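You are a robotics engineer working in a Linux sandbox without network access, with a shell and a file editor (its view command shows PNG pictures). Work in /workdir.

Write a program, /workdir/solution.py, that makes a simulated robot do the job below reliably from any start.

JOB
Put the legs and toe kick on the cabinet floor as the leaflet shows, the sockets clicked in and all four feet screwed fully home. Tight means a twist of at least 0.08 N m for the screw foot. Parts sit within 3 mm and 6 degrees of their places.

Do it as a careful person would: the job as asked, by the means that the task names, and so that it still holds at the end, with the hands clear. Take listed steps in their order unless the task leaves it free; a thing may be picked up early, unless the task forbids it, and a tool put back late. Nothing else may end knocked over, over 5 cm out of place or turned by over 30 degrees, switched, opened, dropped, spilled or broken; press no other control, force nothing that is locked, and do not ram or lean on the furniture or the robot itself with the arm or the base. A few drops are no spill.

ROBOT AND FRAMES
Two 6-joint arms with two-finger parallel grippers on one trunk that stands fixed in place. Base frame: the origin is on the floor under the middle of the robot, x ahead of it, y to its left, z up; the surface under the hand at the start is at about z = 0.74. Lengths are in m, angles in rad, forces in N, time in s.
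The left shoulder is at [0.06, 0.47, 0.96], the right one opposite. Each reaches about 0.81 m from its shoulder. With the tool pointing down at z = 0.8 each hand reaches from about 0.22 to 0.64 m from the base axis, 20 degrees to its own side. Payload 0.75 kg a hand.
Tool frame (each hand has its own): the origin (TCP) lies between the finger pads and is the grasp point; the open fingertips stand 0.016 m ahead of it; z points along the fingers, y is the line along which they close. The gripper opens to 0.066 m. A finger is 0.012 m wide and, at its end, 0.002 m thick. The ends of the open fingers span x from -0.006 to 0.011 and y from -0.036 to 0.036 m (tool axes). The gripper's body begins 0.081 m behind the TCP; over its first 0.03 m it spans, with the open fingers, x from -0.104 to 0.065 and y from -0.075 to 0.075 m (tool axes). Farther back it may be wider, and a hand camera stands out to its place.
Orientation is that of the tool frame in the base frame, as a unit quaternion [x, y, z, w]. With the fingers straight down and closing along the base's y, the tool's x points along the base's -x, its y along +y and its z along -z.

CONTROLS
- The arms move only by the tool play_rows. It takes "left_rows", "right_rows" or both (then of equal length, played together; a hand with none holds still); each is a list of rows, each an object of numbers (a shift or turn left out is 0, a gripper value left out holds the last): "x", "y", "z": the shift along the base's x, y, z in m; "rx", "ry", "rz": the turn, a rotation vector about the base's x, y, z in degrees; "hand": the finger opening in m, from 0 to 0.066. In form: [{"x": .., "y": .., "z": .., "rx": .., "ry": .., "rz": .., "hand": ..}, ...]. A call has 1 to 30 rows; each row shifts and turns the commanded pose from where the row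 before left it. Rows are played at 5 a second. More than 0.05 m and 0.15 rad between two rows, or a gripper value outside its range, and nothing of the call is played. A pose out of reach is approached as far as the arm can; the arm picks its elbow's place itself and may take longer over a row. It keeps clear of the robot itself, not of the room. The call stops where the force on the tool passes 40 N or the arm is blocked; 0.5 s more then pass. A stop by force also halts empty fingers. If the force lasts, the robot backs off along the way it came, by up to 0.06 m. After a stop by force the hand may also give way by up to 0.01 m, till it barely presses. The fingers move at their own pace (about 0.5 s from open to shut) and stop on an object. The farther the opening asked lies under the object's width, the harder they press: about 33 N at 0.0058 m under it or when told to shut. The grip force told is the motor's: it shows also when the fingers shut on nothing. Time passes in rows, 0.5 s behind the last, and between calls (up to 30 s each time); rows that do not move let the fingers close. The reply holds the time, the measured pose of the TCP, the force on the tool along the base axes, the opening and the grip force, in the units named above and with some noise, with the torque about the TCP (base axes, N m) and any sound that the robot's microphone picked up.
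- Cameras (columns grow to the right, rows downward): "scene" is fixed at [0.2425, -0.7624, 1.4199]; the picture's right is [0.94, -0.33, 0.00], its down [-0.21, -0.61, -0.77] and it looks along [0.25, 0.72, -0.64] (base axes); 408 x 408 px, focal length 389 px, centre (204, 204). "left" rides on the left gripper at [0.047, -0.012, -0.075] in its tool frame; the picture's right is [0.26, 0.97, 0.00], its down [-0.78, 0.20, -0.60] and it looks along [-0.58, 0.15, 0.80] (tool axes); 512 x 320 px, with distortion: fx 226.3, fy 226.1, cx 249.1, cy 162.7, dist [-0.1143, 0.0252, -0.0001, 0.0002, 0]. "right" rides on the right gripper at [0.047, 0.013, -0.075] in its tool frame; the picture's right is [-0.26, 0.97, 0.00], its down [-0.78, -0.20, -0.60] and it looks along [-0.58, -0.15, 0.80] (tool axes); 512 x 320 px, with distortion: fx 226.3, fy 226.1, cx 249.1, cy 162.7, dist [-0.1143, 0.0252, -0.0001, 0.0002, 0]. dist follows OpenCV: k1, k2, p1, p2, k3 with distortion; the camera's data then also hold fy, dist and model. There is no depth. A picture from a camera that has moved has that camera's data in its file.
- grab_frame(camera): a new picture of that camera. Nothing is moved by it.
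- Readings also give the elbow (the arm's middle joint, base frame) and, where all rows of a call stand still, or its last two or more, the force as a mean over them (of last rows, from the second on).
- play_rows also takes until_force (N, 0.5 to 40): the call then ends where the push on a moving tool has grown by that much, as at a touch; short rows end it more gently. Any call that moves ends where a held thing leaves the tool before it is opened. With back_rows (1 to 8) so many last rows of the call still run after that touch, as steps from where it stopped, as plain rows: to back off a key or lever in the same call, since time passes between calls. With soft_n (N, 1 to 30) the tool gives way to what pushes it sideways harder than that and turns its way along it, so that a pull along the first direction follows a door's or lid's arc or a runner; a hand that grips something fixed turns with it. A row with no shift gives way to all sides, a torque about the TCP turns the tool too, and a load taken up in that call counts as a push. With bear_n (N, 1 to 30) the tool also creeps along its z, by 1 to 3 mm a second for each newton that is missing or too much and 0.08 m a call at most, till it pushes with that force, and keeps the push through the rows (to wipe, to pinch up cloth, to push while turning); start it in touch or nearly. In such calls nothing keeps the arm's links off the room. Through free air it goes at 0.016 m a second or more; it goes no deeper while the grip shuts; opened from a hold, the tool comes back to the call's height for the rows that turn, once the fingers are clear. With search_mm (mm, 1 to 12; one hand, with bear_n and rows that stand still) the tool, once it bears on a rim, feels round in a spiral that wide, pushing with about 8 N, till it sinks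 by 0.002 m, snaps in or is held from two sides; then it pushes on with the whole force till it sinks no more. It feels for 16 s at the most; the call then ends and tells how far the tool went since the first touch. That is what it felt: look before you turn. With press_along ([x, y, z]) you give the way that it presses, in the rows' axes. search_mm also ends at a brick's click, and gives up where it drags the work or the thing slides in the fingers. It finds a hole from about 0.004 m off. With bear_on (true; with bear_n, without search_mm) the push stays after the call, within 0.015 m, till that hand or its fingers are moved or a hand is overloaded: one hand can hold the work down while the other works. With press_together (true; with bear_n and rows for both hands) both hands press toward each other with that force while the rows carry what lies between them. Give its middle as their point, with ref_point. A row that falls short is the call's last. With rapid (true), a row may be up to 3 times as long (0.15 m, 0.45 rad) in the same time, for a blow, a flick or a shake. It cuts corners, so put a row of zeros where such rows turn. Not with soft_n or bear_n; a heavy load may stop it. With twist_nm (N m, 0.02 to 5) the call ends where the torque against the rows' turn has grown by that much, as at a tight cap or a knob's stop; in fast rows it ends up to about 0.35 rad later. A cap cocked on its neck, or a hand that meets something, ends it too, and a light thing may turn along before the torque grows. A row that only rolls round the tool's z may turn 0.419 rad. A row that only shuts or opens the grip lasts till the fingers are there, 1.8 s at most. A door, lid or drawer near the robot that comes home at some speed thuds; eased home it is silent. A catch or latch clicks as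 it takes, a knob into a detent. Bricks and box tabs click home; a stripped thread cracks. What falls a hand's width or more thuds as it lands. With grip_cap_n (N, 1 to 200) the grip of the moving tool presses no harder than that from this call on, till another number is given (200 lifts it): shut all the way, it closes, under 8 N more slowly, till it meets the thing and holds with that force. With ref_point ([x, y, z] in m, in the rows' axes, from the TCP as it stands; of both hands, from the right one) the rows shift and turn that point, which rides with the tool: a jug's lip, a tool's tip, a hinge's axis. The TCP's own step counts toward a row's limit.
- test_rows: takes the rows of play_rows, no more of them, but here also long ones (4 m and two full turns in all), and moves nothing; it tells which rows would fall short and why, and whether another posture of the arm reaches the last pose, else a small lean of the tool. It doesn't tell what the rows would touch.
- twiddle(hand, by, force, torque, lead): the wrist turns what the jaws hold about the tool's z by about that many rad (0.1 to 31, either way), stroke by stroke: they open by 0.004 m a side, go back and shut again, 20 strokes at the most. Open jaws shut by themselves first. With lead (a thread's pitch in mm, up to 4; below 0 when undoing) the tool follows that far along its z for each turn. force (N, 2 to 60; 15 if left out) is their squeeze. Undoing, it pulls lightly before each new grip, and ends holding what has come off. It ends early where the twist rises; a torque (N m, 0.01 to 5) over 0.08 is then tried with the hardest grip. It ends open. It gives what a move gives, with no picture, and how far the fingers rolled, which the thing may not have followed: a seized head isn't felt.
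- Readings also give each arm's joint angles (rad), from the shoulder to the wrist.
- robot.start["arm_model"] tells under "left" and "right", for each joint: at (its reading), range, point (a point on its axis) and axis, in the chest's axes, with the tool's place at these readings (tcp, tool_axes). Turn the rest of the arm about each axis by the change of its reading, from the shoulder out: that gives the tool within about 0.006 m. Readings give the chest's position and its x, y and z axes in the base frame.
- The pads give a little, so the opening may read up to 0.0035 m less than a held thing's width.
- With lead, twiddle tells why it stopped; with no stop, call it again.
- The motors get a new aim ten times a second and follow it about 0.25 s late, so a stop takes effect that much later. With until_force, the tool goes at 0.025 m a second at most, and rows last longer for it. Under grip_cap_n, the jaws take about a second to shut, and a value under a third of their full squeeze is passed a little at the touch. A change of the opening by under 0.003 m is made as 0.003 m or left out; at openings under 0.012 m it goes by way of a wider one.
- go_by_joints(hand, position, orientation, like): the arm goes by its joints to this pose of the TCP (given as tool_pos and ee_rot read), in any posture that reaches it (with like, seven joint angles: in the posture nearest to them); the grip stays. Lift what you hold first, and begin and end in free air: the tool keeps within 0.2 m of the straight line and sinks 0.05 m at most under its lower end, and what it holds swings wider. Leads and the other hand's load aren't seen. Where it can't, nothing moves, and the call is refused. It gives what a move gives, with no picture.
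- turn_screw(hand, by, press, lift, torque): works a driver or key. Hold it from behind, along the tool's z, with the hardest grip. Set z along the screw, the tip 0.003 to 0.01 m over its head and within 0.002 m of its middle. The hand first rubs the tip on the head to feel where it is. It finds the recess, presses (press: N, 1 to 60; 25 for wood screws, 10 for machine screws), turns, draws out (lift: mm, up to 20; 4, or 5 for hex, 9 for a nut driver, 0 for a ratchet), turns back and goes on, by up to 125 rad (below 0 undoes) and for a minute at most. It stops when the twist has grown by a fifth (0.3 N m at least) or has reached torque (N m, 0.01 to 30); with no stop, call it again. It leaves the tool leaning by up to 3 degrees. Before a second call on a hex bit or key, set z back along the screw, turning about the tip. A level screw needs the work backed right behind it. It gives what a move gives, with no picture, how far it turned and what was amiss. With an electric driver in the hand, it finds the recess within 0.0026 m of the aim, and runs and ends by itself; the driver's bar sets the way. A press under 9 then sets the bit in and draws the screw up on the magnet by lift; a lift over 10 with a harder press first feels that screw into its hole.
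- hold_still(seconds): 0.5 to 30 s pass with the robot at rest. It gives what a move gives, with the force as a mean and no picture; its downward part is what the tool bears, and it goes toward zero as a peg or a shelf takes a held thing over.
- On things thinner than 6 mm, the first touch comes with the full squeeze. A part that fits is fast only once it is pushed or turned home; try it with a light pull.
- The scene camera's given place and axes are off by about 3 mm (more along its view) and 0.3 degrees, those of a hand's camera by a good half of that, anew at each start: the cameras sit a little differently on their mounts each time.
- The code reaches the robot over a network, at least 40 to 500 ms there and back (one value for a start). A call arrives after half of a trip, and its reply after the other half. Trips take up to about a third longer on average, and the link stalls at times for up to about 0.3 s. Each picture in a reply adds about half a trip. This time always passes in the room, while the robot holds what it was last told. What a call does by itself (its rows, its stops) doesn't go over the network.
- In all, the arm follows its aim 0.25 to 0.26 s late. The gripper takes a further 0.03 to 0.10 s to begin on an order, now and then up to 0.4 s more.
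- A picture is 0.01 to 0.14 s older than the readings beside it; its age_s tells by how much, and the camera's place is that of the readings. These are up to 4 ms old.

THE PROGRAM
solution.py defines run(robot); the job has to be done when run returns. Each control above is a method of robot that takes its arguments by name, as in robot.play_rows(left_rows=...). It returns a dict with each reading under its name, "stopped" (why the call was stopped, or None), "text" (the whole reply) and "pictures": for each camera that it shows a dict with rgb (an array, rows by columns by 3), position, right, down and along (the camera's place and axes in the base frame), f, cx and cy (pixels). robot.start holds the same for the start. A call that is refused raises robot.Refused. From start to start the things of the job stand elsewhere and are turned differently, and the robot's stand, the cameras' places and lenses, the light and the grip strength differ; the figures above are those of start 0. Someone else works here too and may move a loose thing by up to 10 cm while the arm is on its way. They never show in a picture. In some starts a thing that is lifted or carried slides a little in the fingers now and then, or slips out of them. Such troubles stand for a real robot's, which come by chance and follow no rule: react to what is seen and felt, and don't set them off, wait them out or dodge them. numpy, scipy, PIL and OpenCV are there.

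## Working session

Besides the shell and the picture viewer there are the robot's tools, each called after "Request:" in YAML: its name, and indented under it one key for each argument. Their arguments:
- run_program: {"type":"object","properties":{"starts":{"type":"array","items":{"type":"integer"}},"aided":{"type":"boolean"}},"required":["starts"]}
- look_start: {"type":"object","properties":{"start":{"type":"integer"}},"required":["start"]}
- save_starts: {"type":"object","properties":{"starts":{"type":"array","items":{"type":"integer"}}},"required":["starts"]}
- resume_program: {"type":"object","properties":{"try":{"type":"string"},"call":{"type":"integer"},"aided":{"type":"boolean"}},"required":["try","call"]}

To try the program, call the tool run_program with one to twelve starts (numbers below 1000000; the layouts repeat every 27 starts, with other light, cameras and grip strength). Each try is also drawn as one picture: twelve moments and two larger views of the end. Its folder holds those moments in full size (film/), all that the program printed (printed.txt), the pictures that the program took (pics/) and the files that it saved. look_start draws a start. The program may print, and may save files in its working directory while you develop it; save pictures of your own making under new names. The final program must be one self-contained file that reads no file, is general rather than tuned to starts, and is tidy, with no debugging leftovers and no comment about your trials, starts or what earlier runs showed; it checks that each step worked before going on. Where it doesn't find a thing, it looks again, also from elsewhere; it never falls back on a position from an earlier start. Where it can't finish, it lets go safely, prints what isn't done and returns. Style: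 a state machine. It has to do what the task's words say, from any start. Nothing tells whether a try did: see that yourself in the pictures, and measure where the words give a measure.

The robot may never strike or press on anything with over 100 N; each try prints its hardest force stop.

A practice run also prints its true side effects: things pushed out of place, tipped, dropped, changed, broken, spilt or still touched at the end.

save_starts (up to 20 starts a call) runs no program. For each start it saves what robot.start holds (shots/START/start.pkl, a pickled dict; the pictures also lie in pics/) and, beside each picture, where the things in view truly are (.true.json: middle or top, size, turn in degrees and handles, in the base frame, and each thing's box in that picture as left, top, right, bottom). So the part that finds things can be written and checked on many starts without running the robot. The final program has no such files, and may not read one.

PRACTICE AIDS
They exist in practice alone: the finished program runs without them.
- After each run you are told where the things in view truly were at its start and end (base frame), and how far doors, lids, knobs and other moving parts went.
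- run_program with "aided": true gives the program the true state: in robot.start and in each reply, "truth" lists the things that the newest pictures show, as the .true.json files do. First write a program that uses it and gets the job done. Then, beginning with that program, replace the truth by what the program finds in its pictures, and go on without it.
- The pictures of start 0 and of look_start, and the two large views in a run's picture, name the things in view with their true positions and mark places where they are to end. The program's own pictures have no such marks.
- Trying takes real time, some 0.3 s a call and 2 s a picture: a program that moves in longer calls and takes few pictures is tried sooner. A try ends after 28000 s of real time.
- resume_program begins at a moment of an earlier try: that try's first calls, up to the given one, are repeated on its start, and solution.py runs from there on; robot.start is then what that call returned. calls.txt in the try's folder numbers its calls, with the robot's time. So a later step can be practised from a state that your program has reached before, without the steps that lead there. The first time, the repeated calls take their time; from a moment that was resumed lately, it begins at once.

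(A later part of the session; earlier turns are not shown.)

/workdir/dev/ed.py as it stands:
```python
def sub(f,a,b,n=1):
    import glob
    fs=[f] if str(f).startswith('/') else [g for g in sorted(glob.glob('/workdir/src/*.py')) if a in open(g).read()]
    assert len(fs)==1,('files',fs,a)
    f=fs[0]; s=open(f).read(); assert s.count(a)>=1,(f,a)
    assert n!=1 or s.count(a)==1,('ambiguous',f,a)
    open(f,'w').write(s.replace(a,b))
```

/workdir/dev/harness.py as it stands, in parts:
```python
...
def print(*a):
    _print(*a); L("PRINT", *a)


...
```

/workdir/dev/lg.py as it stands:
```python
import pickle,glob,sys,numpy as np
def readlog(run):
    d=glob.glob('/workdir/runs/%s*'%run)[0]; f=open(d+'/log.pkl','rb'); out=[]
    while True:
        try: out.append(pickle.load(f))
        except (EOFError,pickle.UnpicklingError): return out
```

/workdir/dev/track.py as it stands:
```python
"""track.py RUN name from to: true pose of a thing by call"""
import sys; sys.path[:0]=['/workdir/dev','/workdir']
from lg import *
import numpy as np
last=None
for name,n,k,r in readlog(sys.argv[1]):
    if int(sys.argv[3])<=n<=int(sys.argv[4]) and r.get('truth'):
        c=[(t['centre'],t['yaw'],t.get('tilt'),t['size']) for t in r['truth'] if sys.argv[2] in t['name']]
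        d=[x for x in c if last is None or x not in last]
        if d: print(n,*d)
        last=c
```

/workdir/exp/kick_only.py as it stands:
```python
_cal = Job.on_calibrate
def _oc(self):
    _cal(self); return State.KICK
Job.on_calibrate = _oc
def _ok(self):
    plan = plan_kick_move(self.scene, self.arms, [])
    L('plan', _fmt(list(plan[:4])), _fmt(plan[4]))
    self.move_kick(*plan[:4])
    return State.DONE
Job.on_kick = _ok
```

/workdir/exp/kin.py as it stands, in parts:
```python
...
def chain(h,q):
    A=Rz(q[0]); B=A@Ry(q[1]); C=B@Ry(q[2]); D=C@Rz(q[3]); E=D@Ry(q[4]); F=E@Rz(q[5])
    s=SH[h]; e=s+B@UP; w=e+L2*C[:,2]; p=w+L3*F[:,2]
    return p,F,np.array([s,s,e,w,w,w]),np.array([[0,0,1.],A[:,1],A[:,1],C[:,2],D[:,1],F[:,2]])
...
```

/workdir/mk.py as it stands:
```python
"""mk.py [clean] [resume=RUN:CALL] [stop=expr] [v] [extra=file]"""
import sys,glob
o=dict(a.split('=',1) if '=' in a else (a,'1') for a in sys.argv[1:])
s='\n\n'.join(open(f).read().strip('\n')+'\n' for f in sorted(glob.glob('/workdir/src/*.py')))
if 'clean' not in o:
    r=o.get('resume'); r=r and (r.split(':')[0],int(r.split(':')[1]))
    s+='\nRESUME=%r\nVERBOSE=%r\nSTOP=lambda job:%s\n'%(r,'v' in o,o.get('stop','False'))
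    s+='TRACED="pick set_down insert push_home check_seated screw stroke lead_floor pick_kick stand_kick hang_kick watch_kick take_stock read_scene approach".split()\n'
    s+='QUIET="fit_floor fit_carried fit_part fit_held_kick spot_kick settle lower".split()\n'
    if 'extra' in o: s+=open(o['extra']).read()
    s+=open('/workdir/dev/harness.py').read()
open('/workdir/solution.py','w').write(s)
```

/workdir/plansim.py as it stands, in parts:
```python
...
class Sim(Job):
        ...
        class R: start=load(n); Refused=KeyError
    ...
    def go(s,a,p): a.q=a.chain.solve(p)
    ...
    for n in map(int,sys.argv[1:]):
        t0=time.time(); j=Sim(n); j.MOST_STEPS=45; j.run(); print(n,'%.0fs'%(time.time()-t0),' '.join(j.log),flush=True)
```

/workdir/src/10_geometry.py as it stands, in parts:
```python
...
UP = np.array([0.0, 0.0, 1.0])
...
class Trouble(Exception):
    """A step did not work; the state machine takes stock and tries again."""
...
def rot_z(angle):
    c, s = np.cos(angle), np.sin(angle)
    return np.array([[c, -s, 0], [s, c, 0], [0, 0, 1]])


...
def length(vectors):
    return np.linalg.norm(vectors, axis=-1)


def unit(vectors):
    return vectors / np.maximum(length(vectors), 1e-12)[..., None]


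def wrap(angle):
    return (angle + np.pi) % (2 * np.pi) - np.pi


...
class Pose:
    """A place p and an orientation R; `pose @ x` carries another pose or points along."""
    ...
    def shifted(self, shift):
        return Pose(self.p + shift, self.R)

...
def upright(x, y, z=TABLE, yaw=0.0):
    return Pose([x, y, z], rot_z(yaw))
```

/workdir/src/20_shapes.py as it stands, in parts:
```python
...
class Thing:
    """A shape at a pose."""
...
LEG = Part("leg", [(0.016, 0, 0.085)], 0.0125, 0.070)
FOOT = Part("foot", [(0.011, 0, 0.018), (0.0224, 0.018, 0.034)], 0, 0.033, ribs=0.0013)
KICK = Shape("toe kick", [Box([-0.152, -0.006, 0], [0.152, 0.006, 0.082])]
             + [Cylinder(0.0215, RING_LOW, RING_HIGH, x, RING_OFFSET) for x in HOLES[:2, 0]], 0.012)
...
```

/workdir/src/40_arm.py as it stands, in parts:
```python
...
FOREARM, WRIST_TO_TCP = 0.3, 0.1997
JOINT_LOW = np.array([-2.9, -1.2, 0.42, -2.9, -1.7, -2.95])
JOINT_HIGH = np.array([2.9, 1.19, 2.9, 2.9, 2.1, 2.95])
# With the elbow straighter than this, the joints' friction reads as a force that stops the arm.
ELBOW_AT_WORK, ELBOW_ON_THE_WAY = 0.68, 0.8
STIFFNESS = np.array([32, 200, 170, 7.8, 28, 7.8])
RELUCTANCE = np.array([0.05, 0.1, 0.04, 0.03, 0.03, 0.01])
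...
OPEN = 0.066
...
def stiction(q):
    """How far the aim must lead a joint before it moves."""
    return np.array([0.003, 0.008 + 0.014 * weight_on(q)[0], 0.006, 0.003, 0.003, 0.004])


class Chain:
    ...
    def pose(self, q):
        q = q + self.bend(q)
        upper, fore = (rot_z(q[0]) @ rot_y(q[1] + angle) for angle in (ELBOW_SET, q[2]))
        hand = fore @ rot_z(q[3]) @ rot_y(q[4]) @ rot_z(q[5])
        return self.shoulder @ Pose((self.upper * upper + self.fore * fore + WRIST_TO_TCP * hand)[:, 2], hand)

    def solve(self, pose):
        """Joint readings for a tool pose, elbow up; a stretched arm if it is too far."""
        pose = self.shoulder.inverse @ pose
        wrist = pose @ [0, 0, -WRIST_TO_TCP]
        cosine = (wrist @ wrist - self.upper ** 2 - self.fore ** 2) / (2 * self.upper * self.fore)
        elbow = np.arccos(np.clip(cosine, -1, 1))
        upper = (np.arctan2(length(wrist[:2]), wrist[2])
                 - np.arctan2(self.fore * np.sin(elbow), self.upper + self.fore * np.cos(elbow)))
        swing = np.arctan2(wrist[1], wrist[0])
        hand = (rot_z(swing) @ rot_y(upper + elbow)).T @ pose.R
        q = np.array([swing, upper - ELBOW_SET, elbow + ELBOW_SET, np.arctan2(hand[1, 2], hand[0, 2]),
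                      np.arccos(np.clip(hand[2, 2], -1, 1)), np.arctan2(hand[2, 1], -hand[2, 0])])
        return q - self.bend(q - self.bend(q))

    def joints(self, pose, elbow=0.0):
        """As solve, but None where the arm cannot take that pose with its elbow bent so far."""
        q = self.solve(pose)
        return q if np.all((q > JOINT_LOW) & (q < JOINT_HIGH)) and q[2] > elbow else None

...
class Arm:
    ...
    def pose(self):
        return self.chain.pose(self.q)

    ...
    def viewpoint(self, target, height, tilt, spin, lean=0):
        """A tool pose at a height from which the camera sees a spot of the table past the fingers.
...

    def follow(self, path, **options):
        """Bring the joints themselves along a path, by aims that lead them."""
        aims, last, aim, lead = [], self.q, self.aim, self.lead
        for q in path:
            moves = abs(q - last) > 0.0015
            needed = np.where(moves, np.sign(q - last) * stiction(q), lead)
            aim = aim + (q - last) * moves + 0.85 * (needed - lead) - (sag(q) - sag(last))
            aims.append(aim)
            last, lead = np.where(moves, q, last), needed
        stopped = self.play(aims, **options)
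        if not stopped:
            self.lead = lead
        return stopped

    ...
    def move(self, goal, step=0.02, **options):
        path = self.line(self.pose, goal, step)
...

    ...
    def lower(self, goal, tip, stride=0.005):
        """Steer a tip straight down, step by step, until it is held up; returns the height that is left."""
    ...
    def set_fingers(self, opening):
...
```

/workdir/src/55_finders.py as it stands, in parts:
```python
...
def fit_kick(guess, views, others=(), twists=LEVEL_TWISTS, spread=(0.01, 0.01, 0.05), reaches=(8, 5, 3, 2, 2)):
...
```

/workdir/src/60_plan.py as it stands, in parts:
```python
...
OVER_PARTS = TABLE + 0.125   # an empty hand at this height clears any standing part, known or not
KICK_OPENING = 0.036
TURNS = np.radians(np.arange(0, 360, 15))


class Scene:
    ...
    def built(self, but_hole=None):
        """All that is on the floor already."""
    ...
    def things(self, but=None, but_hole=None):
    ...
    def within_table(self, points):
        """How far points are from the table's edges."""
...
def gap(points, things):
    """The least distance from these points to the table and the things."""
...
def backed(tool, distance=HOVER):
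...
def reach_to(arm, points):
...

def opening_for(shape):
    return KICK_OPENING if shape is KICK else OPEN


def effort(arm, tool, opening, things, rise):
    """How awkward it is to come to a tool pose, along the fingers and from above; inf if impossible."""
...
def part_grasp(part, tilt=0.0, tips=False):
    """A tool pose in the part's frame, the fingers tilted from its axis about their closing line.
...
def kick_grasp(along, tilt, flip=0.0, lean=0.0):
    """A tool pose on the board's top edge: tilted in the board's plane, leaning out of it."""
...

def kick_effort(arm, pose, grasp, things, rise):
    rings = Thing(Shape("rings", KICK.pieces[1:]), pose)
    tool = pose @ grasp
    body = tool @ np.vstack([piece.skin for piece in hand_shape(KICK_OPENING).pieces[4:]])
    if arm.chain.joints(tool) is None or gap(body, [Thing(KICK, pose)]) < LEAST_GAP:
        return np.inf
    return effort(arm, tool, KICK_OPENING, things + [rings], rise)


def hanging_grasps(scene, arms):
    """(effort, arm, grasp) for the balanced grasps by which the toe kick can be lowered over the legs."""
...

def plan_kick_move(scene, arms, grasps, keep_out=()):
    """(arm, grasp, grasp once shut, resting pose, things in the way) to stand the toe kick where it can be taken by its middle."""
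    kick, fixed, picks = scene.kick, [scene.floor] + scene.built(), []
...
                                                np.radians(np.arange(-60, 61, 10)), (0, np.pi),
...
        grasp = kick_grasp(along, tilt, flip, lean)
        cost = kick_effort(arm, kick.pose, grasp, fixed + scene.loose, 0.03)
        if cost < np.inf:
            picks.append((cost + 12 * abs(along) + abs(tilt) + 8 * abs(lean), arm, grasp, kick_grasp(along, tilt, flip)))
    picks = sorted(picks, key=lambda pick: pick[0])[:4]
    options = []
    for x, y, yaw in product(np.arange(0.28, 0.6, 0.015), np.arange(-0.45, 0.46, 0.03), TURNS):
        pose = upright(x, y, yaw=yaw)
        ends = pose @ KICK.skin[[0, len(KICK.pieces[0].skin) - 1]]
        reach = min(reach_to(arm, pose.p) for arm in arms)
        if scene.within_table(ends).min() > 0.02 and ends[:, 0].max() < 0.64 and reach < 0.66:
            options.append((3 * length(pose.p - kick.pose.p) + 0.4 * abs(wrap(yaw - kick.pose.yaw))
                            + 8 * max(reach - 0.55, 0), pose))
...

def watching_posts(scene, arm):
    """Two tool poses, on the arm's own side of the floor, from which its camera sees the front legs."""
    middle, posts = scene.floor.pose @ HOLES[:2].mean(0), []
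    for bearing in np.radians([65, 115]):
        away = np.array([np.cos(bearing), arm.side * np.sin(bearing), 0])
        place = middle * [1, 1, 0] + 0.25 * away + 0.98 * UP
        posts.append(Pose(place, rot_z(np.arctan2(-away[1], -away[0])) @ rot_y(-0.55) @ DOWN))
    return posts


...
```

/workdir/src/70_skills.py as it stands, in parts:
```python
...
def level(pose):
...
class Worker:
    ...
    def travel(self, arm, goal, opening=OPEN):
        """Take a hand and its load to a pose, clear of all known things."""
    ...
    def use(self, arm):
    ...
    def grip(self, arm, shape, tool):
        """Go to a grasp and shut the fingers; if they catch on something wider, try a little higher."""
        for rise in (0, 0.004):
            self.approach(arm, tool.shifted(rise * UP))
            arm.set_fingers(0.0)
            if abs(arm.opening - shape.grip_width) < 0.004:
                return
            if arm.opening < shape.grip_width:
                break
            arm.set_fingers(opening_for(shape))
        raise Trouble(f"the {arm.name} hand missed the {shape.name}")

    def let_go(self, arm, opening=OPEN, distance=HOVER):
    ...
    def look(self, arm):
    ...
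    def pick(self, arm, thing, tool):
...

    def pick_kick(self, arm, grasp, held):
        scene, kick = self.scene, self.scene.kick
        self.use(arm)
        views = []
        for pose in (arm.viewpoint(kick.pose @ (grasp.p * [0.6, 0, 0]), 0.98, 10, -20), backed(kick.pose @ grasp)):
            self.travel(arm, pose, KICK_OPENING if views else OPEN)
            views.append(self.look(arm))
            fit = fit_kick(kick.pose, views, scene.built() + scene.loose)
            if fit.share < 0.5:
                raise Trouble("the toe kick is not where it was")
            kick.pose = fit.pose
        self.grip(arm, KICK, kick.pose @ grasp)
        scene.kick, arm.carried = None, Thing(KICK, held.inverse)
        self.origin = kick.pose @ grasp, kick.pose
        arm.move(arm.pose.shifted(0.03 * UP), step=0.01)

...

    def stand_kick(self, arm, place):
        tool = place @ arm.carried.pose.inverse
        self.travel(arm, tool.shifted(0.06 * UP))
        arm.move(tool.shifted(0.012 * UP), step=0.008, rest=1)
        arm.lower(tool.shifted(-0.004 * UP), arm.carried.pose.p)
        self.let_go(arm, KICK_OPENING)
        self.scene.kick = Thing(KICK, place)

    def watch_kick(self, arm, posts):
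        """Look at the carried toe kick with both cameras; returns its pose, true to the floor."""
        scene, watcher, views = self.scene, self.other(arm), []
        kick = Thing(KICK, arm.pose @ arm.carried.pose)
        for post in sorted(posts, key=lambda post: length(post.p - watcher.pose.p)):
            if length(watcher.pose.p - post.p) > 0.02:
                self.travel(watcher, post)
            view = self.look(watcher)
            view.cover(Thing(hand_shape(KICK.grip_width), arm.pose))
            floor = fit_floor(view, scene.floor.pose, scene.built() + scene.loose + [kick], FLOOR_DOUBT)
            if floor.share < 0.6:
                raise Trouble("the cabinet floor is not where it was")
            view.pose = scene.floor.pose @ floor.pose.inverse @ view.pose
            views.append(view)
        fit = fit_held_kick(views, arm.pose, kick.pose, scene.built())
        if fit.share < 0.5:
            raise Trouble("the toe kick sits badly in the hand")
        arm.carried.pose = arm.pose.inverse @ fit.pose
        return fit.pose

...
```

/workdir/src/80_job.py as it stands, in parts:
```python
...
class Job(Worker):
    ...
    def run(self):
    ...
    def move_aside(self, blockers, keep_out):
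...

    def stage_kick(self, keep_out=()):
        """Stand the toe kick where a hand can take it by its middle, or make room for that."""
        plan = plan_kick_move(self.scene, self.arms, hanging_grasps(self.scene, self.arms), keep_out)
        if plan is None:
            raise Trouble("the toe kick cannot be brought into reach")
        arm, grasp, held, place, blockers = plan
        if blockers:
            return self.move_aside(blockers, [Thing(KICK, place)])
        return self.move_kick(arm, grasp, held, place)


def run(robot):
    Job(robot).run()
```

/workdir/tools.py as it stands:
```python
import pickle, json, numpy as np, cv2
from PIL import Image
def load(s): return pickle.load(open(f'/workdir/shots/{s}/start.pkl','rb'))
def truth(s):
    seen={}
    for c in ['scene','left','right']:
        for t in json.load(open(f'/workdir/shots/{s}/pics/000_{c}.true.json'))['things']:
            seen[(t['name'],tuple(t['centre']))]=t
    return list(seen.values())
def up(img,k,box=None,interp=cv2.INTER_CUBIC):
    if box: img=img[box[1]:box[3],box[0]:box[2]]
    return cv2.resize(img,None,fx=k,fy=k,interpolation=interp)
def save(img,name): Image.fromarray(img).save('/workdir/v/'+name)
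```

```bash
cd /workdir; for s in 10 4 17; do echo == $s; sed -n '/^plan/,$p' runs/034_start$s/log.txt | cut -c1-210; python dev/track.py 034_start$s kick 76 100; done
```

```text
== 10
plan [L,<[-60.   0.  70.] y-13.0 l42.6>,<[-60.   0.  70.] y-0.0 l40.0>,<[520. 420. 740.] y-90.0 l0.0>] []
> pick_kick L <[-60.   0.  70.] y-13.0 l42.6> <[-60.   0.  70.] y-0.0 l40.0> #76
  #77 t248 l 30  p [489.  188.2 991.8] F [-16.4  11.7  -4.3] M [20. 47.  3.] o65.9 
  #78 t251 l 11  p [528.2 188.2 982.4] F [-18.6  11.3  -3.6] M [ 9. 31.  4.] o65.9 
  #80 t258 l 30  p [600.5 160.9 889.7] F [-23.2   9.6   1.6] M [ 21.  28. -25.] o35.9 
  #81 t261 l 14  p [631.5 164.9 847.8] F [ 6.  -1.1  5.9] M [ 14.  32. -34.] o35.9 
  > approach L <[644.7 130.1 810. ] y-103.1 l42.6> #82
    #83 t262 l 4  p [642.2 135.5 817. ] F [-30.5  11.2   3.1] M [-16. -31.  28.] o35.9 
    #84 t264 l 4  p [644.2 129.5 809. ] F [-30.8  11.6   4.7] M [-16. -34.  33.] o35.9 
    =settle#84 1.5
  #85 t265 l 4  p [639.3 123.7 807.3] F [-8.1  4.3  7. ] M [-37.  35.  27.] o13.9 
  #86 t266 l 4  p [636.  123.2 808.5] F [ -2.4  -7.8 -24. ] M [-15.  14.  57.] o12.6 
> stand_kick L <[520. 420. 740.] y-90.0 l0.0> #86
  #87 t267 l 25  p [636.5 123.1 808.1] F [22.2 -8.8 -1.7] M [ 37.  73. -29.] o12.6 stopped in row 2 (left hand): the force on the tool passed its limit at 40 N (the readings are from after the stop); the comman
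  #88 t268 l 0  p [636.5 123.1 808.1] F [-3.   0.8 -0.7] M [  3.  65. -31.] o12.4 
  #89 t269 l 25  p [636.2 123.2 808.4] F [ 4.4 -3.3 -1.1] M [ 43.  73. -27.] o12.4 stopped in row 3 (left hand): the force on the tool passed its limit at 40 N (the readings are from after the stop); the comman
  #90 t270 l 0  p [636.3 123.2 808.3] F [ 4.5 -3.1 -2.7] M [ 21.  64. -37.] o12.4 
  #91 t271 l 25  p [636.1 123.2 808.7] F [-0.2 -1.2 -2.3] M [ 30.  62. -28.] o12.4 stopped in row 2 (left hand): the force on the tool passed its limit at 40 N (the readings are from after the stop); the comman
  #92 t272 l 0  p [636.2 123.3 808.6] F [-3.9  1.7 -1.9] M [-17.  58. -47.] o12.4 
PRINT KICK: the left arm is held up
STEP RECOVER call 92 t272 cpu11
END call 92 t272 cpu11
76 ([0.671, 0.07, 0.781], -90.0, 0, [0.304, 0.064, 0.082])
85 ([0.669, 0.064, 0.783], -90.0, 4, [0.304, 0.064, 0.082])
86 ([0.668, 0.064, 0.784], -90.0, 6, [0.304, 0.064, 0.082])
91 ([0.668, 0.064, 0.785], -90.0, 6, [0.304, 0.064, 0.082])
== 4
plan [R,<[-30.   0.  70.] y17.0 l42.7>,<[-30.   0.  70.] y-0.0 l30.0>,<[ 550. -390.  740.] y75.0 l0.0>] []
> pick_kick R <[-30.   0.  70.] y17.0 l42.7> <[-30.   0.  70.] y-0.0 l30.0> #76
  #77 t265 l 30  p [ 296.2  421.3 1019.5] F [11.4 -3.7  4. ] M [-10.   8.   8.] o66.0 
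  #78 t267 l 4  p [ 296.1  421.5 1019.5] F [ 6.2 -2.2 -0.1] M [-11.   1.   4.] o66.0 
  #79 t274 r 30  p [ 541.6 -141.4  981.6] F [-23.2 -15.2  -6.7] M [12. -1.  1.] o66.0 
  #80 t275 r 3  p [ 541.6 -140.9  982. ] F [-20.  -13.7  -6.4] M [ 15. -10.  -5.] o66.0 
  #82 t282 r 30  p [601.9 -99.2 903. ] F [5.2 2.9 6.2] M [-22.  29.  17.] o36.0 
  #83 t286 r 18  p [ 634.6 -101.8  853.2] F [-6.3 -1.6  5. ] M [-12.  15.   7.] o36.0 
  > approach R <[656.3 -69.9 810. ] y109.2 l42.7> #84
    #85 t288 r 4  p [654.  -79.6 818.4] F [-27.5 -15.    3.5] M [ 15. -27. -16.] o36.0 
    #86 t290 r 4  p [660.5 -70.1 812.7] F [-16.9  -9.1   4.1] M [-1. -8. -4.] o36.0 
      #87 t291 r 3  p [656.6 -71.4 803.3] F [15.   8.3  1.6] M [-20.  32.  14.] o36.0 
      #88 t293 r 4  p [661.3 -69.4 817.1] F [14.   8.  -6.1] M [-11.  39.  17.] o36.0 
      #89 t294 r 3  p [659.5 -71.9 810.2] F [-1.6 -1.5  0.1] M [-5. -6.  0.] o36.0 stopped in row 3 (right hand): the force on the tool passed its limit at 40 N (the readings are from after the stop); the comma
    =settle#89 1.0
  #90 t296 r 4  p [659.  -70.9 810.4] F [14.3  7.4 -0.1] M [-35.  20.  10.] o11.6 
  #91 t297 r 4  p [658.8 -71.6 824.1] F [ -4.6  -2.7 -11. ] M [ 17. -26. -13.] o11.6 
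> stand_kick R <[ 550. -390.  740.] y75.0 l0.0> #91
  #92 t299 r 27  p [655.1 -73.7 820.2] F [-29.3 -14.8   1.5] M [-5. -1. -6.] o11.6 stopped in row 2 (right hand): the force on the tool passed its limit at 40 N (the readings are from after the stop); the comma
  #93 t300 r 0  p [655.3 -73.7 820.2] F [ 9.5  5.4 -1.4] M [-8.  5. -3.] o11.6 
  #94 t301 r 25  p [647.7 -77.1 814.5] F [-30.5 -17.7   1.2] M [ 17. -23. -15.] o11.6 stopped in row 3 (right hand): the force on the tool passed its limit at 40 N (the readings are from after the stop); the co
  #95 t302 r 0  p [648.  -78.  814.2] F [17.2  8.7 -2.6] M [-11.  33.   9.] o11.6 
  #96 t303 r 24  p [636.4 -84.  817.2] F [-30.2 -16.1   1.1] M [ 14. -27. -13.] o11.6 stopped in row 3 (right hand): the force on the tool passed its limit at 40 N (the readings are from after the stop); the co
  #97 t304 r 0  p [635.7 -84.5 816.3] F [ 0.2 -0.5 -2.2] M [-5. 12.  1.] o11.6 
PRINT KICK: the right arm is held up
STEP RECOVER call 97 t304 cpu12
END call 97 t304 cpu12
76 ([0.629, -0.038, 0.781], 92.0, 0, [0.304, 0.064, 0.082])
88 ([0.63, -0.038, 0.782], 92.0, 1, [0.304, 0.064, 0.082])
89 ([0.629, -0.038, 0.781], 92.0, 0, [0.304, 0.064, 0.082])
90 ([0.647, -0.037, 0.767], 93.0, 31, [0.304, 0.064, 0.082])
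91 ([0.647, -0.038, 0.781], 93.0, 30, [0.304, 0.064, 0.082])
92 ([0.643, -0.041, 0.777], 93.0, 30, [0.304, 0.064, 0.082])
94 ([0.634, -0.045, 0.771], 93.0, 29, [0.304, 0.064, 0.082])
95 ([0.634, -0.046, 0.771], 93.0, 29, [0.304, 0.064, 0.082])
96 ([0.622, -0.052, 0.774], 94.0, 27, [0.304, 0.064, 0.082])
97 ([0.621, -0.053, 0.773], 94.0, 27, [0.304, 0.064, 0.082])
== 17
plan [R,<[60.  0. 70.] y6.5 l41.0>,<[60.  0. 70.] y-0.0 l10.0>,<[340. -60. 740.] y-90.0 l0.0>] []
> pick_kick R <[60.  0. 70.] y6.5 l41.0> <[60.  0. 70.] y-0.0 l10.0> #77
  #78 t280 l 30  p [ 294.6  419.7 1019.5] F [10.8 -4.4  5.1] M [ 2. 47.  5.] o66.0 
  #79 t281 l 4  p [ 294.3  419.9 1019.7] F [ 9.4 -3.8  2.3] M [-4.  9.  3.] o66.0 
  #80 t288 r 30  p [ 572.2 -207.7  979.4] F [-24.7 -14.   -7.5] M [ 18. -24.  -4.] o66.0 
  #81 t289 r 1  p [ 572.2 -206.6  979.6] F [-18.  -10.1  -4.2] M [15. -9. -3.] o66.0 
  #83 t296 r 26  p [ 663.3 -168.8  850.4] F [5.3 3.  4.9] M [-20.  40.  -5.] o36.0 
  > approach R <[ 699.7 -156.5  810. ] y-76.4 l41.0> #84
    #85 t299 r 4  p [ 687.4 -156.5  817.4] F [-28.3 -14.9   3.7] M [ 11. -35.   6.] o36.0 
    #86 t301 r 5  p [ 698. -155.  808.] F [-30.5 -15.6   3.4] M [ 11. -19.   1.] o36.0 
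    =settle#86 1.4
  #87 t302 r 4  p [ 699.1 -155.5  806.4] F [-12.5  -6.6   3.3] M [-17.  18.  -7.] o11.6 
  #88 t304 r 4  p [ 697.  -156.6  827.7] F [ 17.    9.1 -10.2] M [ -4. -30.   9.] o11.6 
> stand_kick R <[340. -60. 740.] y-90.0 l0.0> #88
  #89 t306 r 27  p [ 693.1 -158.6  838.1] F [-28.8 -14.9  -0.1] M [ 14. -25.  -6.] o11.6 stopped in row 3 (right hand): the force on the tool passed its limit at 40 N (the readings are from after the stop); the
  #90 t307 r 0  p [ 692.7 -159.2  837.6] F [15.2  7.9 -1.4] M [-27.  44. -10.] o11.6 
  #91 t313 r 27  p [ 338.8 -118.6  866. ] F [11.8 13.6 -7.5] M [  4. -28.   6.] o11.6 
  #92 t316 r 8  p [ 337.3 -119.2  823.7] F [2.3 4.  4.4] M [-48.  22.   7.] o11.6 
    #93 t317 r 4  p [ 337.9 -119.   820.2] F [1.1 2.1 4.9] M [-39.   6.   6.] o11.6 
    #94 t319 r 4  p [ 337.8 -119.   818.9] F [-6.2 -6.6 11.7] M [0. 9. 9.] o11.6 
    #95 t321 r 4  p [ 339.2 -117.9  818.7] F [ 1.9  0.8 18. ] M [-59.  48.  17.] o11.6 
  =lower#95 15.3
  #96 t322 r 4  p [ 338.2 -120.   811. ] F [1.4 3.  5.4] M [-14.  20.  -3.] o35.5 
  #97 t324 r 5  p [ 337.2 -132.6  861.1] F [-2.7 -1.3 -9.3] M [ 35. -20.  -6.] o35.5 
END call 97 t324 cpu10
76 ([0.716, -0.093, 0.781], -83.0, 0, [0.304, 0.064, 0.082])
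86 ([0.72, -0.092, 0.779], -82.0, 5, [0.304, 0.064, 0.082])
87 ([0.736, -0.091, 0.794], -82.0, 40, [0.304, 0.064, 0.082])
88 ([0.734, -0.092, 0.815], -82.0, 39, [0.304, 0.064, 0.082])
89 ([0.73, -0.094, 0.825], -82.0, 39, [0.304, 0.064, 0.082])
90 ([0.73, -0.095, 0.824], -82.0, 39, [0.304, 0.064, 0.082])
91 ([0.365, -0.057, 0.829], -90.0, 1, [0.304, 0.064, 0.082])
92 ([0.364, -0.057, 0.787], -90.0, 1, [0.304, 0.064, 0.082])
93 ([0.364, -0.057, 0.783], -90.0, 1, [0.304, 0.064, 0.082])
94 ([0.364, -0.058, 0.781], -90.0, 0, [0.304, 0.064, 0.082])
95 ([0.366, -0.056, 0.781], -90.0, 0, [0.304, 0.064, 0.082])
```

```bash
cd /workdir; cat > /tmp/e.py <<'E'
exec(open('/workdir/dev/ed.py').read())
sub(40,'''# With the elbow straighter than this, the joints' friction reads as a force that stops the arm.
ELBOW_AT_WORK, ELBOW_ON_THE_WAY = 0.68, 0.8
''','''# The straighter the elbow, the larger is the force that the joints' friction reads as.
ELBOW_AT_WORK, ELBOW_ON_THE_WAY = 0.58, 0.82
''')
sub(40,"JOINT_HIGH = np.array([2.9, 1.19,","JOINT_HIGH = np.array([2.9, 1.2,")
sub(40,'''    def follow(self, path, **options):
        """Bring the joints themselves along a path, by aims that lead them."""
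        aims, last, aim, lead = [], self.q, self.aim, self.lead
        for q in path:
            moves = abs(q - last) > 0.0015
            needed = np.where(moves, np.sign(q - last) * stiction(q), lead)
''','''    def stairs(self, path):
        """The path, with shoulder and elbow taking turns where their friction together would stop the arm."""
        steps = []
        for last, q in zip([self.q] + list(path), path):
            if min(last[2], q[2]) > ELBOW_ON_THE_WAY - 0.04 or (q - last)[1] * (q - last)[2] >= 0:
                steps.append(q)
                continue
            marks = np.linspace(last, q, 2 + int(abs(q - last)[2] / 0.035))
            for before, after in zip(marks, marks[1:]):
                corner = np.r_[after[0], np.minimum(before, after)[1:3], after[3:]]
                corner[3:] = self.chain.solve(self.chain.pose(after).shifted(self.chain.wrist(corner) - self.chain.wrist(after)))[3:]
                steps += [corner, corner, after, after]
        return steps

    def follow(self, path, **options):
        """Bring the joints themselves along a path, by aims that lead them."""
        aims, last, aim, lead = [], self.q, self.aim, self.lead
        for q in self.stairs(path):
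            moves = abs(q - last) > 0.0015
            needed = np.where(moves, np.sign(q - last) * stiction(q), lead)
            if q[2] < ELBOW_ON_THE_WAY and moves[1:3].any():
                needed[1:3] *= moves[1:3]
''')
sub(40,'''    def solve(self, pose):''','''    def wrist(self, q):
        return self.pose(q) @ [0, 0, -WRIST_TO_TCP]

    def solve(self, pose):''')
sub(60,'''    for arm, along, tilt, flip, lean in product(arms, (0, -0.03, 0.03, -0.06, 0.06, -0.1, 0.1, -0.14, 0.14),
                                                np.radians(np.arange(-60, 61, 10)), (0, np.pi),
                                                np.radians([0, -8, 8, -16, 16, -24, 24, -32, 32, -40, 40])):
        grasp = kick_grasp(along, tilt, flip, lean)
        cost = kick_effort(arm, kick.pose, grasp, fixed + scene.loose, 0.03)
        if cost < np.inf:
            picks.append((cost + 12 * abs(along) + abs(tilt) + 8 * abs(lean), arm, grasp, kick_grasp(along, tilt, flip)))
''','''    for leans in ((0, -5, 5), (-16, 16, -24, 24, -32, 32, -40, 40)):
        for arm, along, tilt, flip, lean in product(arms, ALONG, np.radians(np.arange(-60, 61, 10)), (0, np.pi), np.radians(leans)):
            grasp = kick_grasp(along, tilt, flip, lean)
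            cost = kick_effort(arm, kick.pose, grasp, fixed + scene.loose, 0.03)
            if cost < np.inf:
                picks.append((cost + 12 * abs(along) + abs(tilt) + 4 * abs(lean), arm, grasp, kick_grasp(along, tilt, flip)))
        if picks:
            break
''')
sub(60,"KICK_OPENING = 0.036\n","KICK_OPENING = 0.036\nALONG = (0, -0.03, 0.03, -0.06, 0.06, -0.09, 0.09, -0.12, 0.12, -0.14, 0.14)\n")
E
python /tmp/e.py;  python plansim.py 0 2 4 8 10 15 17 21 24 26 | sed 's/.* \([LR]KICK[^ ]* [^ ]* [^ ]* [^ ]*\) .*KICK.*/\1/' | cut -c1-250; python mk.py v "stop=job.troubles>0" extra=exp/kick_only.py
```

```text
LKICK[s60 t-20 l-29 camup]>(55,33,59)
RKICK[s60 t-39 l3 camup]>(57,-36,-90)
RKICK[s-30 t20 l-37 ]>(55,-21,90)
LKICK[s30 t-29 l-27 camup]>(55,30,90)
LKICK[s-30 t20 l29 ]>(52,18,-90)
RKICK[s30 t-20 l29 ]>(55,-21,-90)
RKICK[s60 t-20 l37 camup]>(45,-33,-75)
RKICK[s-30 t20 l-37 ]>(58,-33,90)
LEGS: no leg can be reached
24 2s Ls.0 Ls.2 Ls>(33,0) Rs.1 LFLOOR(36,0,-90) Ls>(30,-3) Rs.3 Ll.2 Rl.3 Rl.1 FAIL
LKICK[s60 t-20 l-37 ]>(51,18,90)
```

```bash
cd /workdir; cat > /tmp/t.py <<'E'
from plansim import *
for n in (10,15,0,21,4):
  j=Sim(n); sc=j.scene; sc.loose=[t for t in sc.loose if t.shape is FOOT]
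  print(n)
  for along in (.06,.075,.09,.11,.13,.14,.147):
    r=[]
    for arm,sg,tilt,flip,lean in product(j.arms,(1,-1),np.arange(-60,61,5),(0,np.pi),(5,-5)):
        g=kick_grasp(sg*along,np.radians(tilt),flip,np.radians(lean)); q=arm.chain.joints(sc.kick.pose@g,ELBOW_AT_WORK)
        if q is not None: r.append((int(tilt),'%.2f'%q[2],'%.1f'%kick_effort(arm,sc.kick.pose,g,sc.things(but=sc.kick),.03)))
    print('  ',along,*[' '.join(map(str,x))+' |' for x in r[:9]])
E
python /tmp/t.py
```

```text
10
   0.06
   0.075
   0.09
   0.11 40 0.59 inf | 40 0.59 inf | 45 0.63 inf | 45 0.63 inf | 50 0.65 inf | 50 0.65 inf |
   0.13 35 0.63 inf | 35 0.63 inf | 40 0.67 inf | 40 0.67 inf | 45 0.70 inf | 45 0.70 inf | 50 0.71 inf | 50 0.71 inf | 55 0.71 inf |
   0.14 30 0.62 inf | 30 0.62 inf | 35 0.67 inf | 35 0.67 inf | 40 0.70 inf | 40 0.70 inf | 45 0.72 inf | 45 0.72 inf | 50 0.73 inf |
   0.147 25 0.58 3.0 | 25 0.58 3.0 | 30 0.65 2.8 | 30 0.65 2.8 | 35 0.69 2.6 | 35 0.69 2.6 | 40 0.72 2.4 | 40 0.72 2.4 | 45 0.74 2.3 |
15
   0.06
   0.075
   0.09 -45 0.59 inf | -45 0.59 inf |
   0.11 -55 0.69 inf | -55 0.69 inf | -50 0.68 inf | -50 0.68 inf | -45 0.66 inf | -45 0.66 inf | -40 0.63 inf | -40 0.63 inf | -35 0.59 inf |
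   0.13 -55 0.73 inf | -55 0.73 inf | -50 0.73 inf | -50 0.73 inf | -45 0.72 inf | -45 0.72 inf | -40 0.70 inf | -40 0.70 inf | -35 0.67 inf |
   0.14 -60 0.74 inf | -60 0.74 inf | -55 0.75 inf | -55 0.75 inf | -50 0.75 inf | -50 0.75 inf | -45 0.75 inf | -45 0.75 inf | -40 0.73 inf |
   0.147 -60 0.75 inf | -60 0.75 2.3 | -55 0.76 inf | -55 0.76 2.3 | -50 0.77 2.2 | -50 0.77 2.2 | -45 0.76 2.1 | -45 0.76 2.2 | -40 0.75 2.3 |
0
   0.06
   0.075
   0.09
   0.11
   0.13
   0.14
   0.147
21
   0.06
   0.075
   0.09
   0.11
   0.13
   0.14
   0.147 -55 0.69 2.6 | -55 0.69 2.6 | -50 0.66 inf | -50 0.66 inf | -45 0.60 inf | -45 0.60 inf |
4
   0.06
   0.075
   0.09
   0.11
   0.13
   0.14
   0.147
```

```bash
cd /workdir; cat > /tmp/e.py <<'E'
exec(open('/workdir/dev/ed.py').read())
s=open('/workdir/src/60_plan.py').read()
a,b=s.index('def plan_kick_move('),s.index('def watching_posts(')
s=s[:a]+'''def kick_picks(scene, arms, alongs, leans):
    """(effort, arm, grasp, grasp once the board has come in line with the fingers), the best first."""
    picks, things = [], scene.things(but=scene.kick)
    for arm, along, end, tilt, flip, lean in product(arms, alongs, (-1, 1), np.radians(np.arange(-60, 61, 10)),
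                                                     (0, np.pi), np.radians(leans)):
        grasp = kick_grasp(along * end, tilt, flip, lean)
        cost = kick_effort(arm, scene.kick.pose, grasp, things, 0.03) + 12 * along + abs(tilt) + 4 * abs(lean)
        if cost < np.inf:
            picks.append((cost, arm, grasp, kick_grasp(along * end, tilt, flip)))
    return sorted(picks, key=lambda pick: pick[0])


def plan_kick_slide(scene, picks):
    """(arm, grasp, way) that draws the toe kick lengthwise to the arm's side, by the end that is there."""
    for _, arm, grasp, _ in picks:
        outward = unit(grasp.p * [1, 0, 0])
        distance = (scene.kick.pose.inverse @ arm.chain.shoulder.p) @ outward - 0.19
        way = [scene.kick.pose @ Pose(outward * step) for step in np.arange(0, distance, 0.01)]
        if len(way) > 3 and scene.within_table(way[-1] @ KICK.skin).min() > 0.02:
            if all(kick_effort(arm, pose, grasp, [scene.floor] + scene.built(), 0) < np.inf for pose in way[::-3]):
                return arm, grasp, way
    return None


def plan_kick_move(scene, arms, picks, keep_out):
    """(arm, grasp, grasp once shut, resting pose, things in the way) to carry the toe kick to where it is easy to take."""
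    kick, fixed, options = scene.kick, [scene.floor] + scene.built(), []
    grasps = hanging_grasps(scene, arms)
    for x, y, yaw in product(np.arange(0.28, 0.6, 0.015), np.arange(-0.45, 0.46, 0.03), TURNS):
        pose = upright(x, y, yaw=yaw)
        ends = pose @ KICK.skin[[0, len(KICK.pieces[0].skin) - 1]]
        reach = min(reach_to(arm, pose.p) for arm in arms)
        if scene.within_table(ends).min() > 0.03 and ends[:, 0].max() < 0.64 and reach < 0.66:
            options.append((3 * length(pose.p - kick.pose.p) + 0.4 * abs(wrap(yaw - kick.pose.yaw))
                            + 8 * max(reach - 0.55, 0), pose))
    best = (np.inf,)
    for cost, pose in sorted(options, key=lambda option: option[0]):
        if cost >= best[0]:
            break
        skin = pose @ KICK.skin
        if min(thing.distance(skin).min() for thing in [scene.floor, scene.rack, *keep_out]) < 0.016:
            continue
        blockers = [thing for thing in scene.loose if thing.distance(skin).min() < 0.02]
        others = fixed + [thing for thing in scene.loose if thing not in blockers]
        cost += 1.5 * len(blockers)
        if cost >= best[0] or min(thing.distance(skin).min() for thing in fixed) < 0.016:
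            continue
        setting = [(extra - picks[0][0] + kick_effort(arm, pose, held, others, 0.06), arm, grasp, held)
                   for extra, arm, grasp, held in picks[:4]]
        extra, arm, grasp, held = min(setting, key=lambda option: option[0])
        if cost + extra < best[0]:
            cost += extra + min([more + kick_effort(taker, pose, final, others, 0.04) for more, taker, final in grasps],
                                default=0)
            if cost < best[0]:
                best = (cost, arm, grasp, held, pose, blockers)
    return best[1:] or None


'''+s[b:]
open('/workdir/src/60_plan.py','w').write(s)
sub(60,"KICK_OPENING = 0.036\nALONG = (0, -0.03, 0.03, -0.06, 0.06, -0.09, 0.09, -0.12, 0.12, -0.14, 0.14)\n","KICK_OPENING = 0.036\n")
sub(60,'''def opening_for(shape):
    return KICK_OPENING if shape is KICK else OPEN


''','')
sub(60,'''def kick_effort(arm, pose, grasp, things, rise):''','''def kick_opening(grasp):
    """Narrow, to stay clear of the rings, but wider for a hand that leans."""
    return round(KICK_OPENING + 0.03 * abs(grasp.R[1, 2]), 3)


def kick_effort(arm, pose, grasp, things, rise):''')
sub(60,"return effort(arm, tool, KICK_OPENING, things + [rings], rise)","return effort(arm, tool, kick_opening(grasp), things + [rings], rise)")
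sub(70,'''        for rise in (0, 0.004):
''','''        opening = arm.opening
        for rise in (0, 0.004):
''')
sub(70,"arm.set_fingers(opening_for(shape))","arm.set_fingers(min(opening, OPEN))")
s=open('/workdir/src/70_skills.py').read()
a,b=s.index('    def pick_kick('),s.index('    def watch_kick(')
s=s[:a]+'''    def grip_kick(self, arm, grasp):
        scene, kick = self.scene, self.scene.kick
        self.use(arm)
        views = []
        for pose in (arm.viewpoint(kick.pose @ (grasp.p * [0.6, 0, 0]), 0.98, 10, -20), backed(kick.pose @ grasp)):
            self.travel(arm, pose, kick_opening(grasp) if views else OPEN)
            views.append(self.look(arm))
            fit = fit_kick(kick.pose, views, scene.built() + scene.loose)
            if fit.share < 0.5:
                raise Trouble("the toe kick is not where it was")
            kick.pose = fit.pose
        self.grip(arm, KICK, kick.pose @ grasp)

    def pick_kick(self, arm, grasp, held):
        self.grip_kick(arm, grasp)
        self.origin = self.scene.kick.pose @ grasp, self.scene.kick.pose
        self.scene.kick, arm.carried = None, Thing(KICK, held.inverse)
        arm.move(arm.pose.shifted(0.03 * UP), step=0.01)

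    def slide_kick(self, arm, grasp, way):
        kick = self.scene.kick
        self.grip_kick(arm, grasp)
        held = arm.pose.inverse @ kick.pose
        if arm.move(arm.pose.shifted(kick.pose.R @ way[0].R.T @ (way[-1].p - way[0].p) + 0.001 * UP), step=0.01, rest=2):
            raise Trouble("the toe kick does not slide")
        kick.pose = level(arm.pose @ held)
        self.let_go(arm, KICK_OPENING)

    def stand_kick(self, arm, place):
        tool = place @ arm.carried.pose.inverse
        self.travel(arm, tool.shifted(0.06 * UP))
        arm.move(tool.shifted(0.02 * UP), step=0.008, rest=1)
        arm.lower(tool.shifted(-0.004 * UP), arm.carried.pose.p)
        self.let_go(arm, KICK_OPENING)
        self.scene.kick = Thing(KICK, place)

'''+s[b:]
open('/workdir/src/70_skills.py','w').write(s)
s=open('/workdir/src/80_job.py').read()
a,b=s.index('    def stage_kick('),s.index('def run(robot)')
s=s[:a]+'''    def stage_kick(self, keep_out=()):
        """Bring the toe kick toward a place where a hand can take it by its middle, or make room for that.

        A rack lets it lean only a little, so a far toe kick is rather drawn by its end than taken aslant.
        """
        scene, slight = self.scene, (0, -5, 5)
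        picks = kick_picks(scene, self.arms, (0, 0.03, 0.06), slight)
        slide = not picks and plan_kick_slide(scene, kick_picks(scene, self.arms, [0.147], slight))
        if slide:
            lane = [Thing(KICK, pose) for pose in slide[-1][::-3]]
            blockers = [thing for thing in scene.loose if gap(thing.skin + 0.02 * UP, lane) < 0.008]
            return self.move_aside(blockers, lane) if blockers else self.slide_kick(*slide)
        picks = picks or kick_picks(scene, self.arms, (0, 0.03, 0.06), (-16, 16, -24, 24, -32, 32, -40, 40))
        plan = picks and plan_kick_move(scene, self.arms, picks, keep_out)
        if not plan:
            raise Trouble("the toe kick cannot be brought into reach")
        arm, grasp, held, place, blockers = plan
        if blockers:
            return self.move_aside(blockers, [Thing(KICK, place)])
        self.pick_kick(arm, grasp, held)
        return self.stand_kick(arm, place)


'''+s[b:]
open('/workdir/src/80_job.py','w').write(s)
sub('/workdir/plansim.py',"    def stand_kick(","""    def slide_kick(s,a,g,way):
        s.use(a); s.travel(a,backed(s.scene.kick.pose@g)); s.scene.kick.pose=way[-1]; s.go(a,backed(way[-1]@g)); s.log.append('%sKSLIDE[l%d]>(%d,%d)'%(a.name[0].upper(),np.degrees(np.arcsin(g.R[1,2])),*np.round(way[-1].p[:2]*100)))
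    def stand_kick(""")
sub('/workdir/plansim.py',"' '.join(j.log),flush","' '.join(j.log) if 'FAIL' in j.log or len(sys.argv)<4 else '%d ops '%len(j.log)+' '.join(l for l in j.log if 'K' in l or 'FL' in l),flush")
sub('/workdir/mk.py',"lead_floor pick_kick","lead_floor slide_kick pick_kick")
E
python /tmp/e.py; (python plansim.py $(seq 0 13) > /tmp/p1.txt & python plansim.py $(seq 14 26) > /tmp/p2.txt; wait); cat /tmp/p1.txt /tmp/p2.txt
```

```text
0 6s 19 ops LKICK[s60 t-20 l-29 camup]>(55,33,59) LKICK[s0 t0 l0 ]HUNG
1 6s 21 ops RFLOOR(36,0,-90) LKICK[s-60 t39 l3 camup]>(49,33,-90) LKICK[s0 t0 l0 ]HUNG
2 5s 21 ops LFLOOR(38,0,-90) RKICK[s60 t-39 l3 camup]>(57,-36,-90) RKICK[s0 t0 l0 ]HUNG
3 5s 19 ops RFLOOR(36,0,-90) LKICK[s-60 t39 l3 camup]>(49,33,-90) LKICK[s0 t0 l0 ]HUNG
4 7s 22 ops LFLOOR(36,-4,-79) RKICK[s-30 t20 l-37 ]>(55,-21,90) RKICK[s0 t0 l0 ]HUNG
5 6s 19 ops LFLOOR(36,0,-90) LKICK[s-60 t39 l3 camup]>(52,30,-90) LKICK[s0 t0 l0 ]HUNG
6 5s 21 ops LFLOOR(36,-1,-90) RKICK[s30 t-39 l3 camup]>(46,-33,-90) RKICK[s0 t0 l0 ]HUNG
7 6s 21 ops RFLOOR(36,-1,-90) RKICK[s0 t-29 l0 camup]HUNG
8 6s 21 ops RFLOOR(39,2,-95) LKICK[s30 t-29 l-27 camup]>(55,30,90) LKICK[s0 t0 l0 ]HUNG
9 6s 19 ops LFLOOR(35,-5,-85) RKICK[s30 t-39 l3 camup]>(51,-39,-90) RKICK[s0 t0 l0 ]HUNG
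10 3s 21 ops RFLOOR(38,0,-90) LKSLIDE[l3]>(64,27) LKICK[s0 t29 l0 camup]HUNG
11 6s 20 ops LFLOOR(36,0,-90) RKICK[s30 t-39 l3 camup]>(54,-33,-59) RKICK[s0 t0 l0 ]HUNG
12 5s 20 ops RFLOOR(36,0,-90) RKICK[s60 t-29 l4 ]>(58,-33,-90) RKICK[s0 t0 l0 ]HUNG
SOCKETS: no socket can be reached
13 0s Ls.0 Ls.2 FAIL
14 6s 20 ops RFLOOR(36,0,-90) RKICK[s60 t-39 l3 camup]>(52,-36,-90) RKICK[s0 t0 l0 ]HUNG
15 4s 21 ops RFLOOR(39,-2,-85) RKSLIDE[l3]>(64,-27) RKICK[s0 t-29 l0 camup]HUNG
16 5s 20 ops LFLOOR(35,-6,-80) RKICK[s30 t-39 l3 camup]>(49,-36,-90) RKICK[s0 t0 l0 ]HUNG
17 6s 21 ops LFLOOR(38,0,-90) RKICK[s60 t-20 l37 camup]>(45,-33,-75) RKICK[s0 t0 l0 ]HUNG
18 6s 19 ops LFLOOR(36,-3,-85) LKICK[s0 t0 l24 ]>(55,21,-105) LKICK[s0 t0 l0 ]HUNG
19 6s 21 ops LFLOOR(36,-1,-90) RKICK[s60 t-29 l4 camup]>(34,-33,-90) RKICK[s0 t0 l0 ]HUNG
20 5s 19 ops LFLOOR(36,-1,-90) RKICK[s30 t-39 l3 camup]>(48,-33,-90) RKICK[s0 t0 l0 ]HUNG
21 5s 18 ops RKICK[s-30 t20 l-37 ]>(58,-33,90) RKICK[s0 t0 l0 ]HUNG
22 5s 19 ops RFLOOR(36,0,-90) RKICK[s30 t-39 l3 camup]>(52,-36,-90) RKICK[s0 t0 l0 ]HUNG
23 6s 21 ops RFLOOR(36,0,-90) LKICK[s-60 t39 l3 camup]>(58,33,-90) LKICK[s0 t0 l0 ]HUNG
LEGS: no leg can be reached
24 2s Ls.0 Ls.2 Ls>(33,0) Rs.1 LFLOOR(36,0,-90) Ls>(30,-3) Rs.3 Ll.2 Rl.3 Rl.1 FAIL
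25 8s 22 ops LFLOOR(36,-4,-80) RKICK[s60 t-39 l3 camup]>(42,-36,-90) RKICK[s0 t0 l0 ]HUNG
KICK: the toe kick cannot be brought into reach
26 3s Ls.0 Ls15>(32,-3) Rs.1 Ls15>(31,-3) Rs.3 LFLOOR(35,-5,-80) Ls35>(36,6) Ls.2 Ll.0 Ll.2 Rl.3 Rl.1 FAIL
```

```bash
cd /workdir; cat > /tmp/t.py <<'E'
from plansim import *
import plansim
j=Sim(26); j.MOST_STEPS=45; j.run(); sc=j.scene
for w in (0.03,0.015,0):
  plansim.kick_opening=lambda g: round(KICK_OPENING + w * abs(g.R[1, 2]), 3)
  for along in (0,.03,.045,.06,.075,.147):
    r=[]
    for arm,sg,tilt,flip,lean in product(j.arms,(1,-1),np.arange(-60,61,10),(0,np.pi),(-24,-32,-40,-46,-52)):
        g=kick_grasp(sg*along,np.radians(tilt),flip,np.radians(lean)); q=arm.chain.joints(sc.kick.pose@g,ELBOW_AT_WORK)
        if q is not None: r.append((arm.name[0],int(tilt),lean,'%.2f'%q[2],'%.1f'%kick_effort(arm,sc.kick.pose,g,sc.things(but=sc.kick),.03)))
    print(w,along,len(r),*[' '.join(map(str,x))+' |' for x in r if x[-1]!='inf'][:7])
j=Sim(24); j.MOST_STEPS=45; j.run(); sc=j.scene
t=[t for t in sc.loose if t.shape is LEG][0]; print(t.pose.p)
for tilt in (45,52,55,58,61):
    a=j.arms[0]; g=part_grasp(LEG,np.radians(tilt),True)
    for turn in np.radians([-30,-34.5,-45]):
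        tool=t.pose@Pose([0,0,0],rot_z(turn))@g
        print(tilt,a.chain.solve(tool),a.chain.solve(backed(tool))[[2,4]],[round(effort(a,tool,OPEN,th,.02),1) for th in ([],[sc.floor]+sc.built(),sc.things(but=t))])
E
python /tmp/t.py
```

```text
KICK: the toe kick cannot be brought into reach
0.03 0 0
0.03 0.03 14 l -40 -46 0.71 2.5 |
0.03 0.045 34 l -20 -46 0.71 1.8 | l -20 -46 0.71 1.7 | l -10 -52 0.67 1.7 | l -10 -52 0.67 1.5 | r 20 -52 0.70 2.1 |
0.03 0.06 48 l -10 -46 0.64 2.5 | l -10 -52 0.78 2.1 | l -10 -46 0.64 2.3 | l -10 -52 0.78 1.9 |
0.03 0.075 68
0.03 0.147 122 l -60 -46 0.86 1.8 | l -60 -52 0.91 1.5 | l -60 -46 0.86 2.1 | l -50 -40 0.95 1.6 | l -50 -46 1.02 1.5 | l -50 -52 1.08 1.4 | l -50 -40 0.95 1.8 |
0.015 0 0
0.015 0.03 14
0.015 0.045 34 l -20 -46 0.71 2.0 | l -20 -46 0.71 1.9 | l -10 -52 0.67 1.6 | l -10 -52 0.67 1.4 | r 20 -52 0.70 2.1 |
0.015 0.06 48 l -10 -46 0.64 2.6 | l -10 -52 0.78 2.1 | l -10 -46 0.64 2.4 | l -10 -52 0.78 1.9 |
0.015 0.075 68
0.015 0.147 122 l -60 -46 0.86 1.7 | l -60 -52 0.91 1.4 | l -60 -46 0.86 1.9 | l -50 -32 0.82 2.0 | l -50 -40 0.95 1.4 | l -50 -46 1.02 1.4 | l -50 -52 1.08 1.3 |
0 0 0
0 0.03 14
0 0.045 34 l -20 -46 0.71 2.1 | l -20 -46 0.71 2.0 | l -10 -52 0.67 1.8 | l -10 -52 0.67 1.6 | r 20 -52 0.70 2.3 |
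0 0.06 48 l -20 -40 0.65 2.6 | l -20 -40 0.65 2.5 | l -10 -46 0.64 2.6 | l -10 -52 0.78 2.3 | l -10 -46 0.64 2.4 | l -10 -52 0.78 2.1 |
0 0.075 68
0 0.147 122 l -60 -46 0.86 1.6 | l -60 -52 0.91 1.2 | l -60 -46 0.86 1.8 | l -50 -32 0.82 1.8 | l -50 -40 0.95 1.3 | l -50 -46 1.02 1.2 | l -50 -52 1.08 1.2 |
LEGS: no leg can be reached
[0.688 0.039 0.74 ]
45 [-0.62   1.366  0.196  0.095  0.799 -0.135] [0.816 0.556] [inf, inf, inf]
45 [-0.601  1.366  0.196 -0.001  0.794  0.001] [0.824 0.545] [inf, inf, inf]
45 [-0.557  1.366  0.196 -0.22   0.819  0.314] [0.778 0.604] [inf, inf, inf]
52 [-0.623  1.231  0.534  0.171  0.478 -0.213] [1.027 0.294] [inf, inf, inf]
52 [-0.601  1.225  0.546 -0.001  0.463  0.002] [1.034 0.276] [inf, inf, inf]
52 [-0.551  1.262  0.471 -0.361  0.544  0.459] [0.994 0.367] [inf, inf, inf]
55 [-0.624  1.194  0.64   0.236  0.36  -0.279] [1.094 0.197] [inf, inf, inf]
55 [-0.601  1.189  0.65  -0.002  0.343  0.002] [1.101 0.17 ] [inf, inf, inf]
55 [-0.549  1.217  0.591 -0.479  0.43   0.579] [1.062 0.292] [inf, inf, inf]
58 [-0.625  1.171  0.717  0.344  0.258 -0.387] [1.15  0.119] [inf, inf, inf]
58 [-0.601  1.167  0.726 -0.003  0.236  0.004] [1.157 0.068] [inf, inf, inf]
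58 [-0.546  1.192  0.674 -0.646  0.341  0.746] [1.118 0.242] [inf, inf, inf]
61 [-0.626  1.158  0.777  0.56   0.169 -0.604] [1.198 0.101] [inf, inf, inf]
61 [-0.601  1.154  0.785 -0.006  0.137  0.006] [1.205 0.031] [inf, inf, inf]
61 [-0.544  1.178  0.737 -0.889  0.273  0.99 ] [1.166 0.229] [inf, inf, inf]
```

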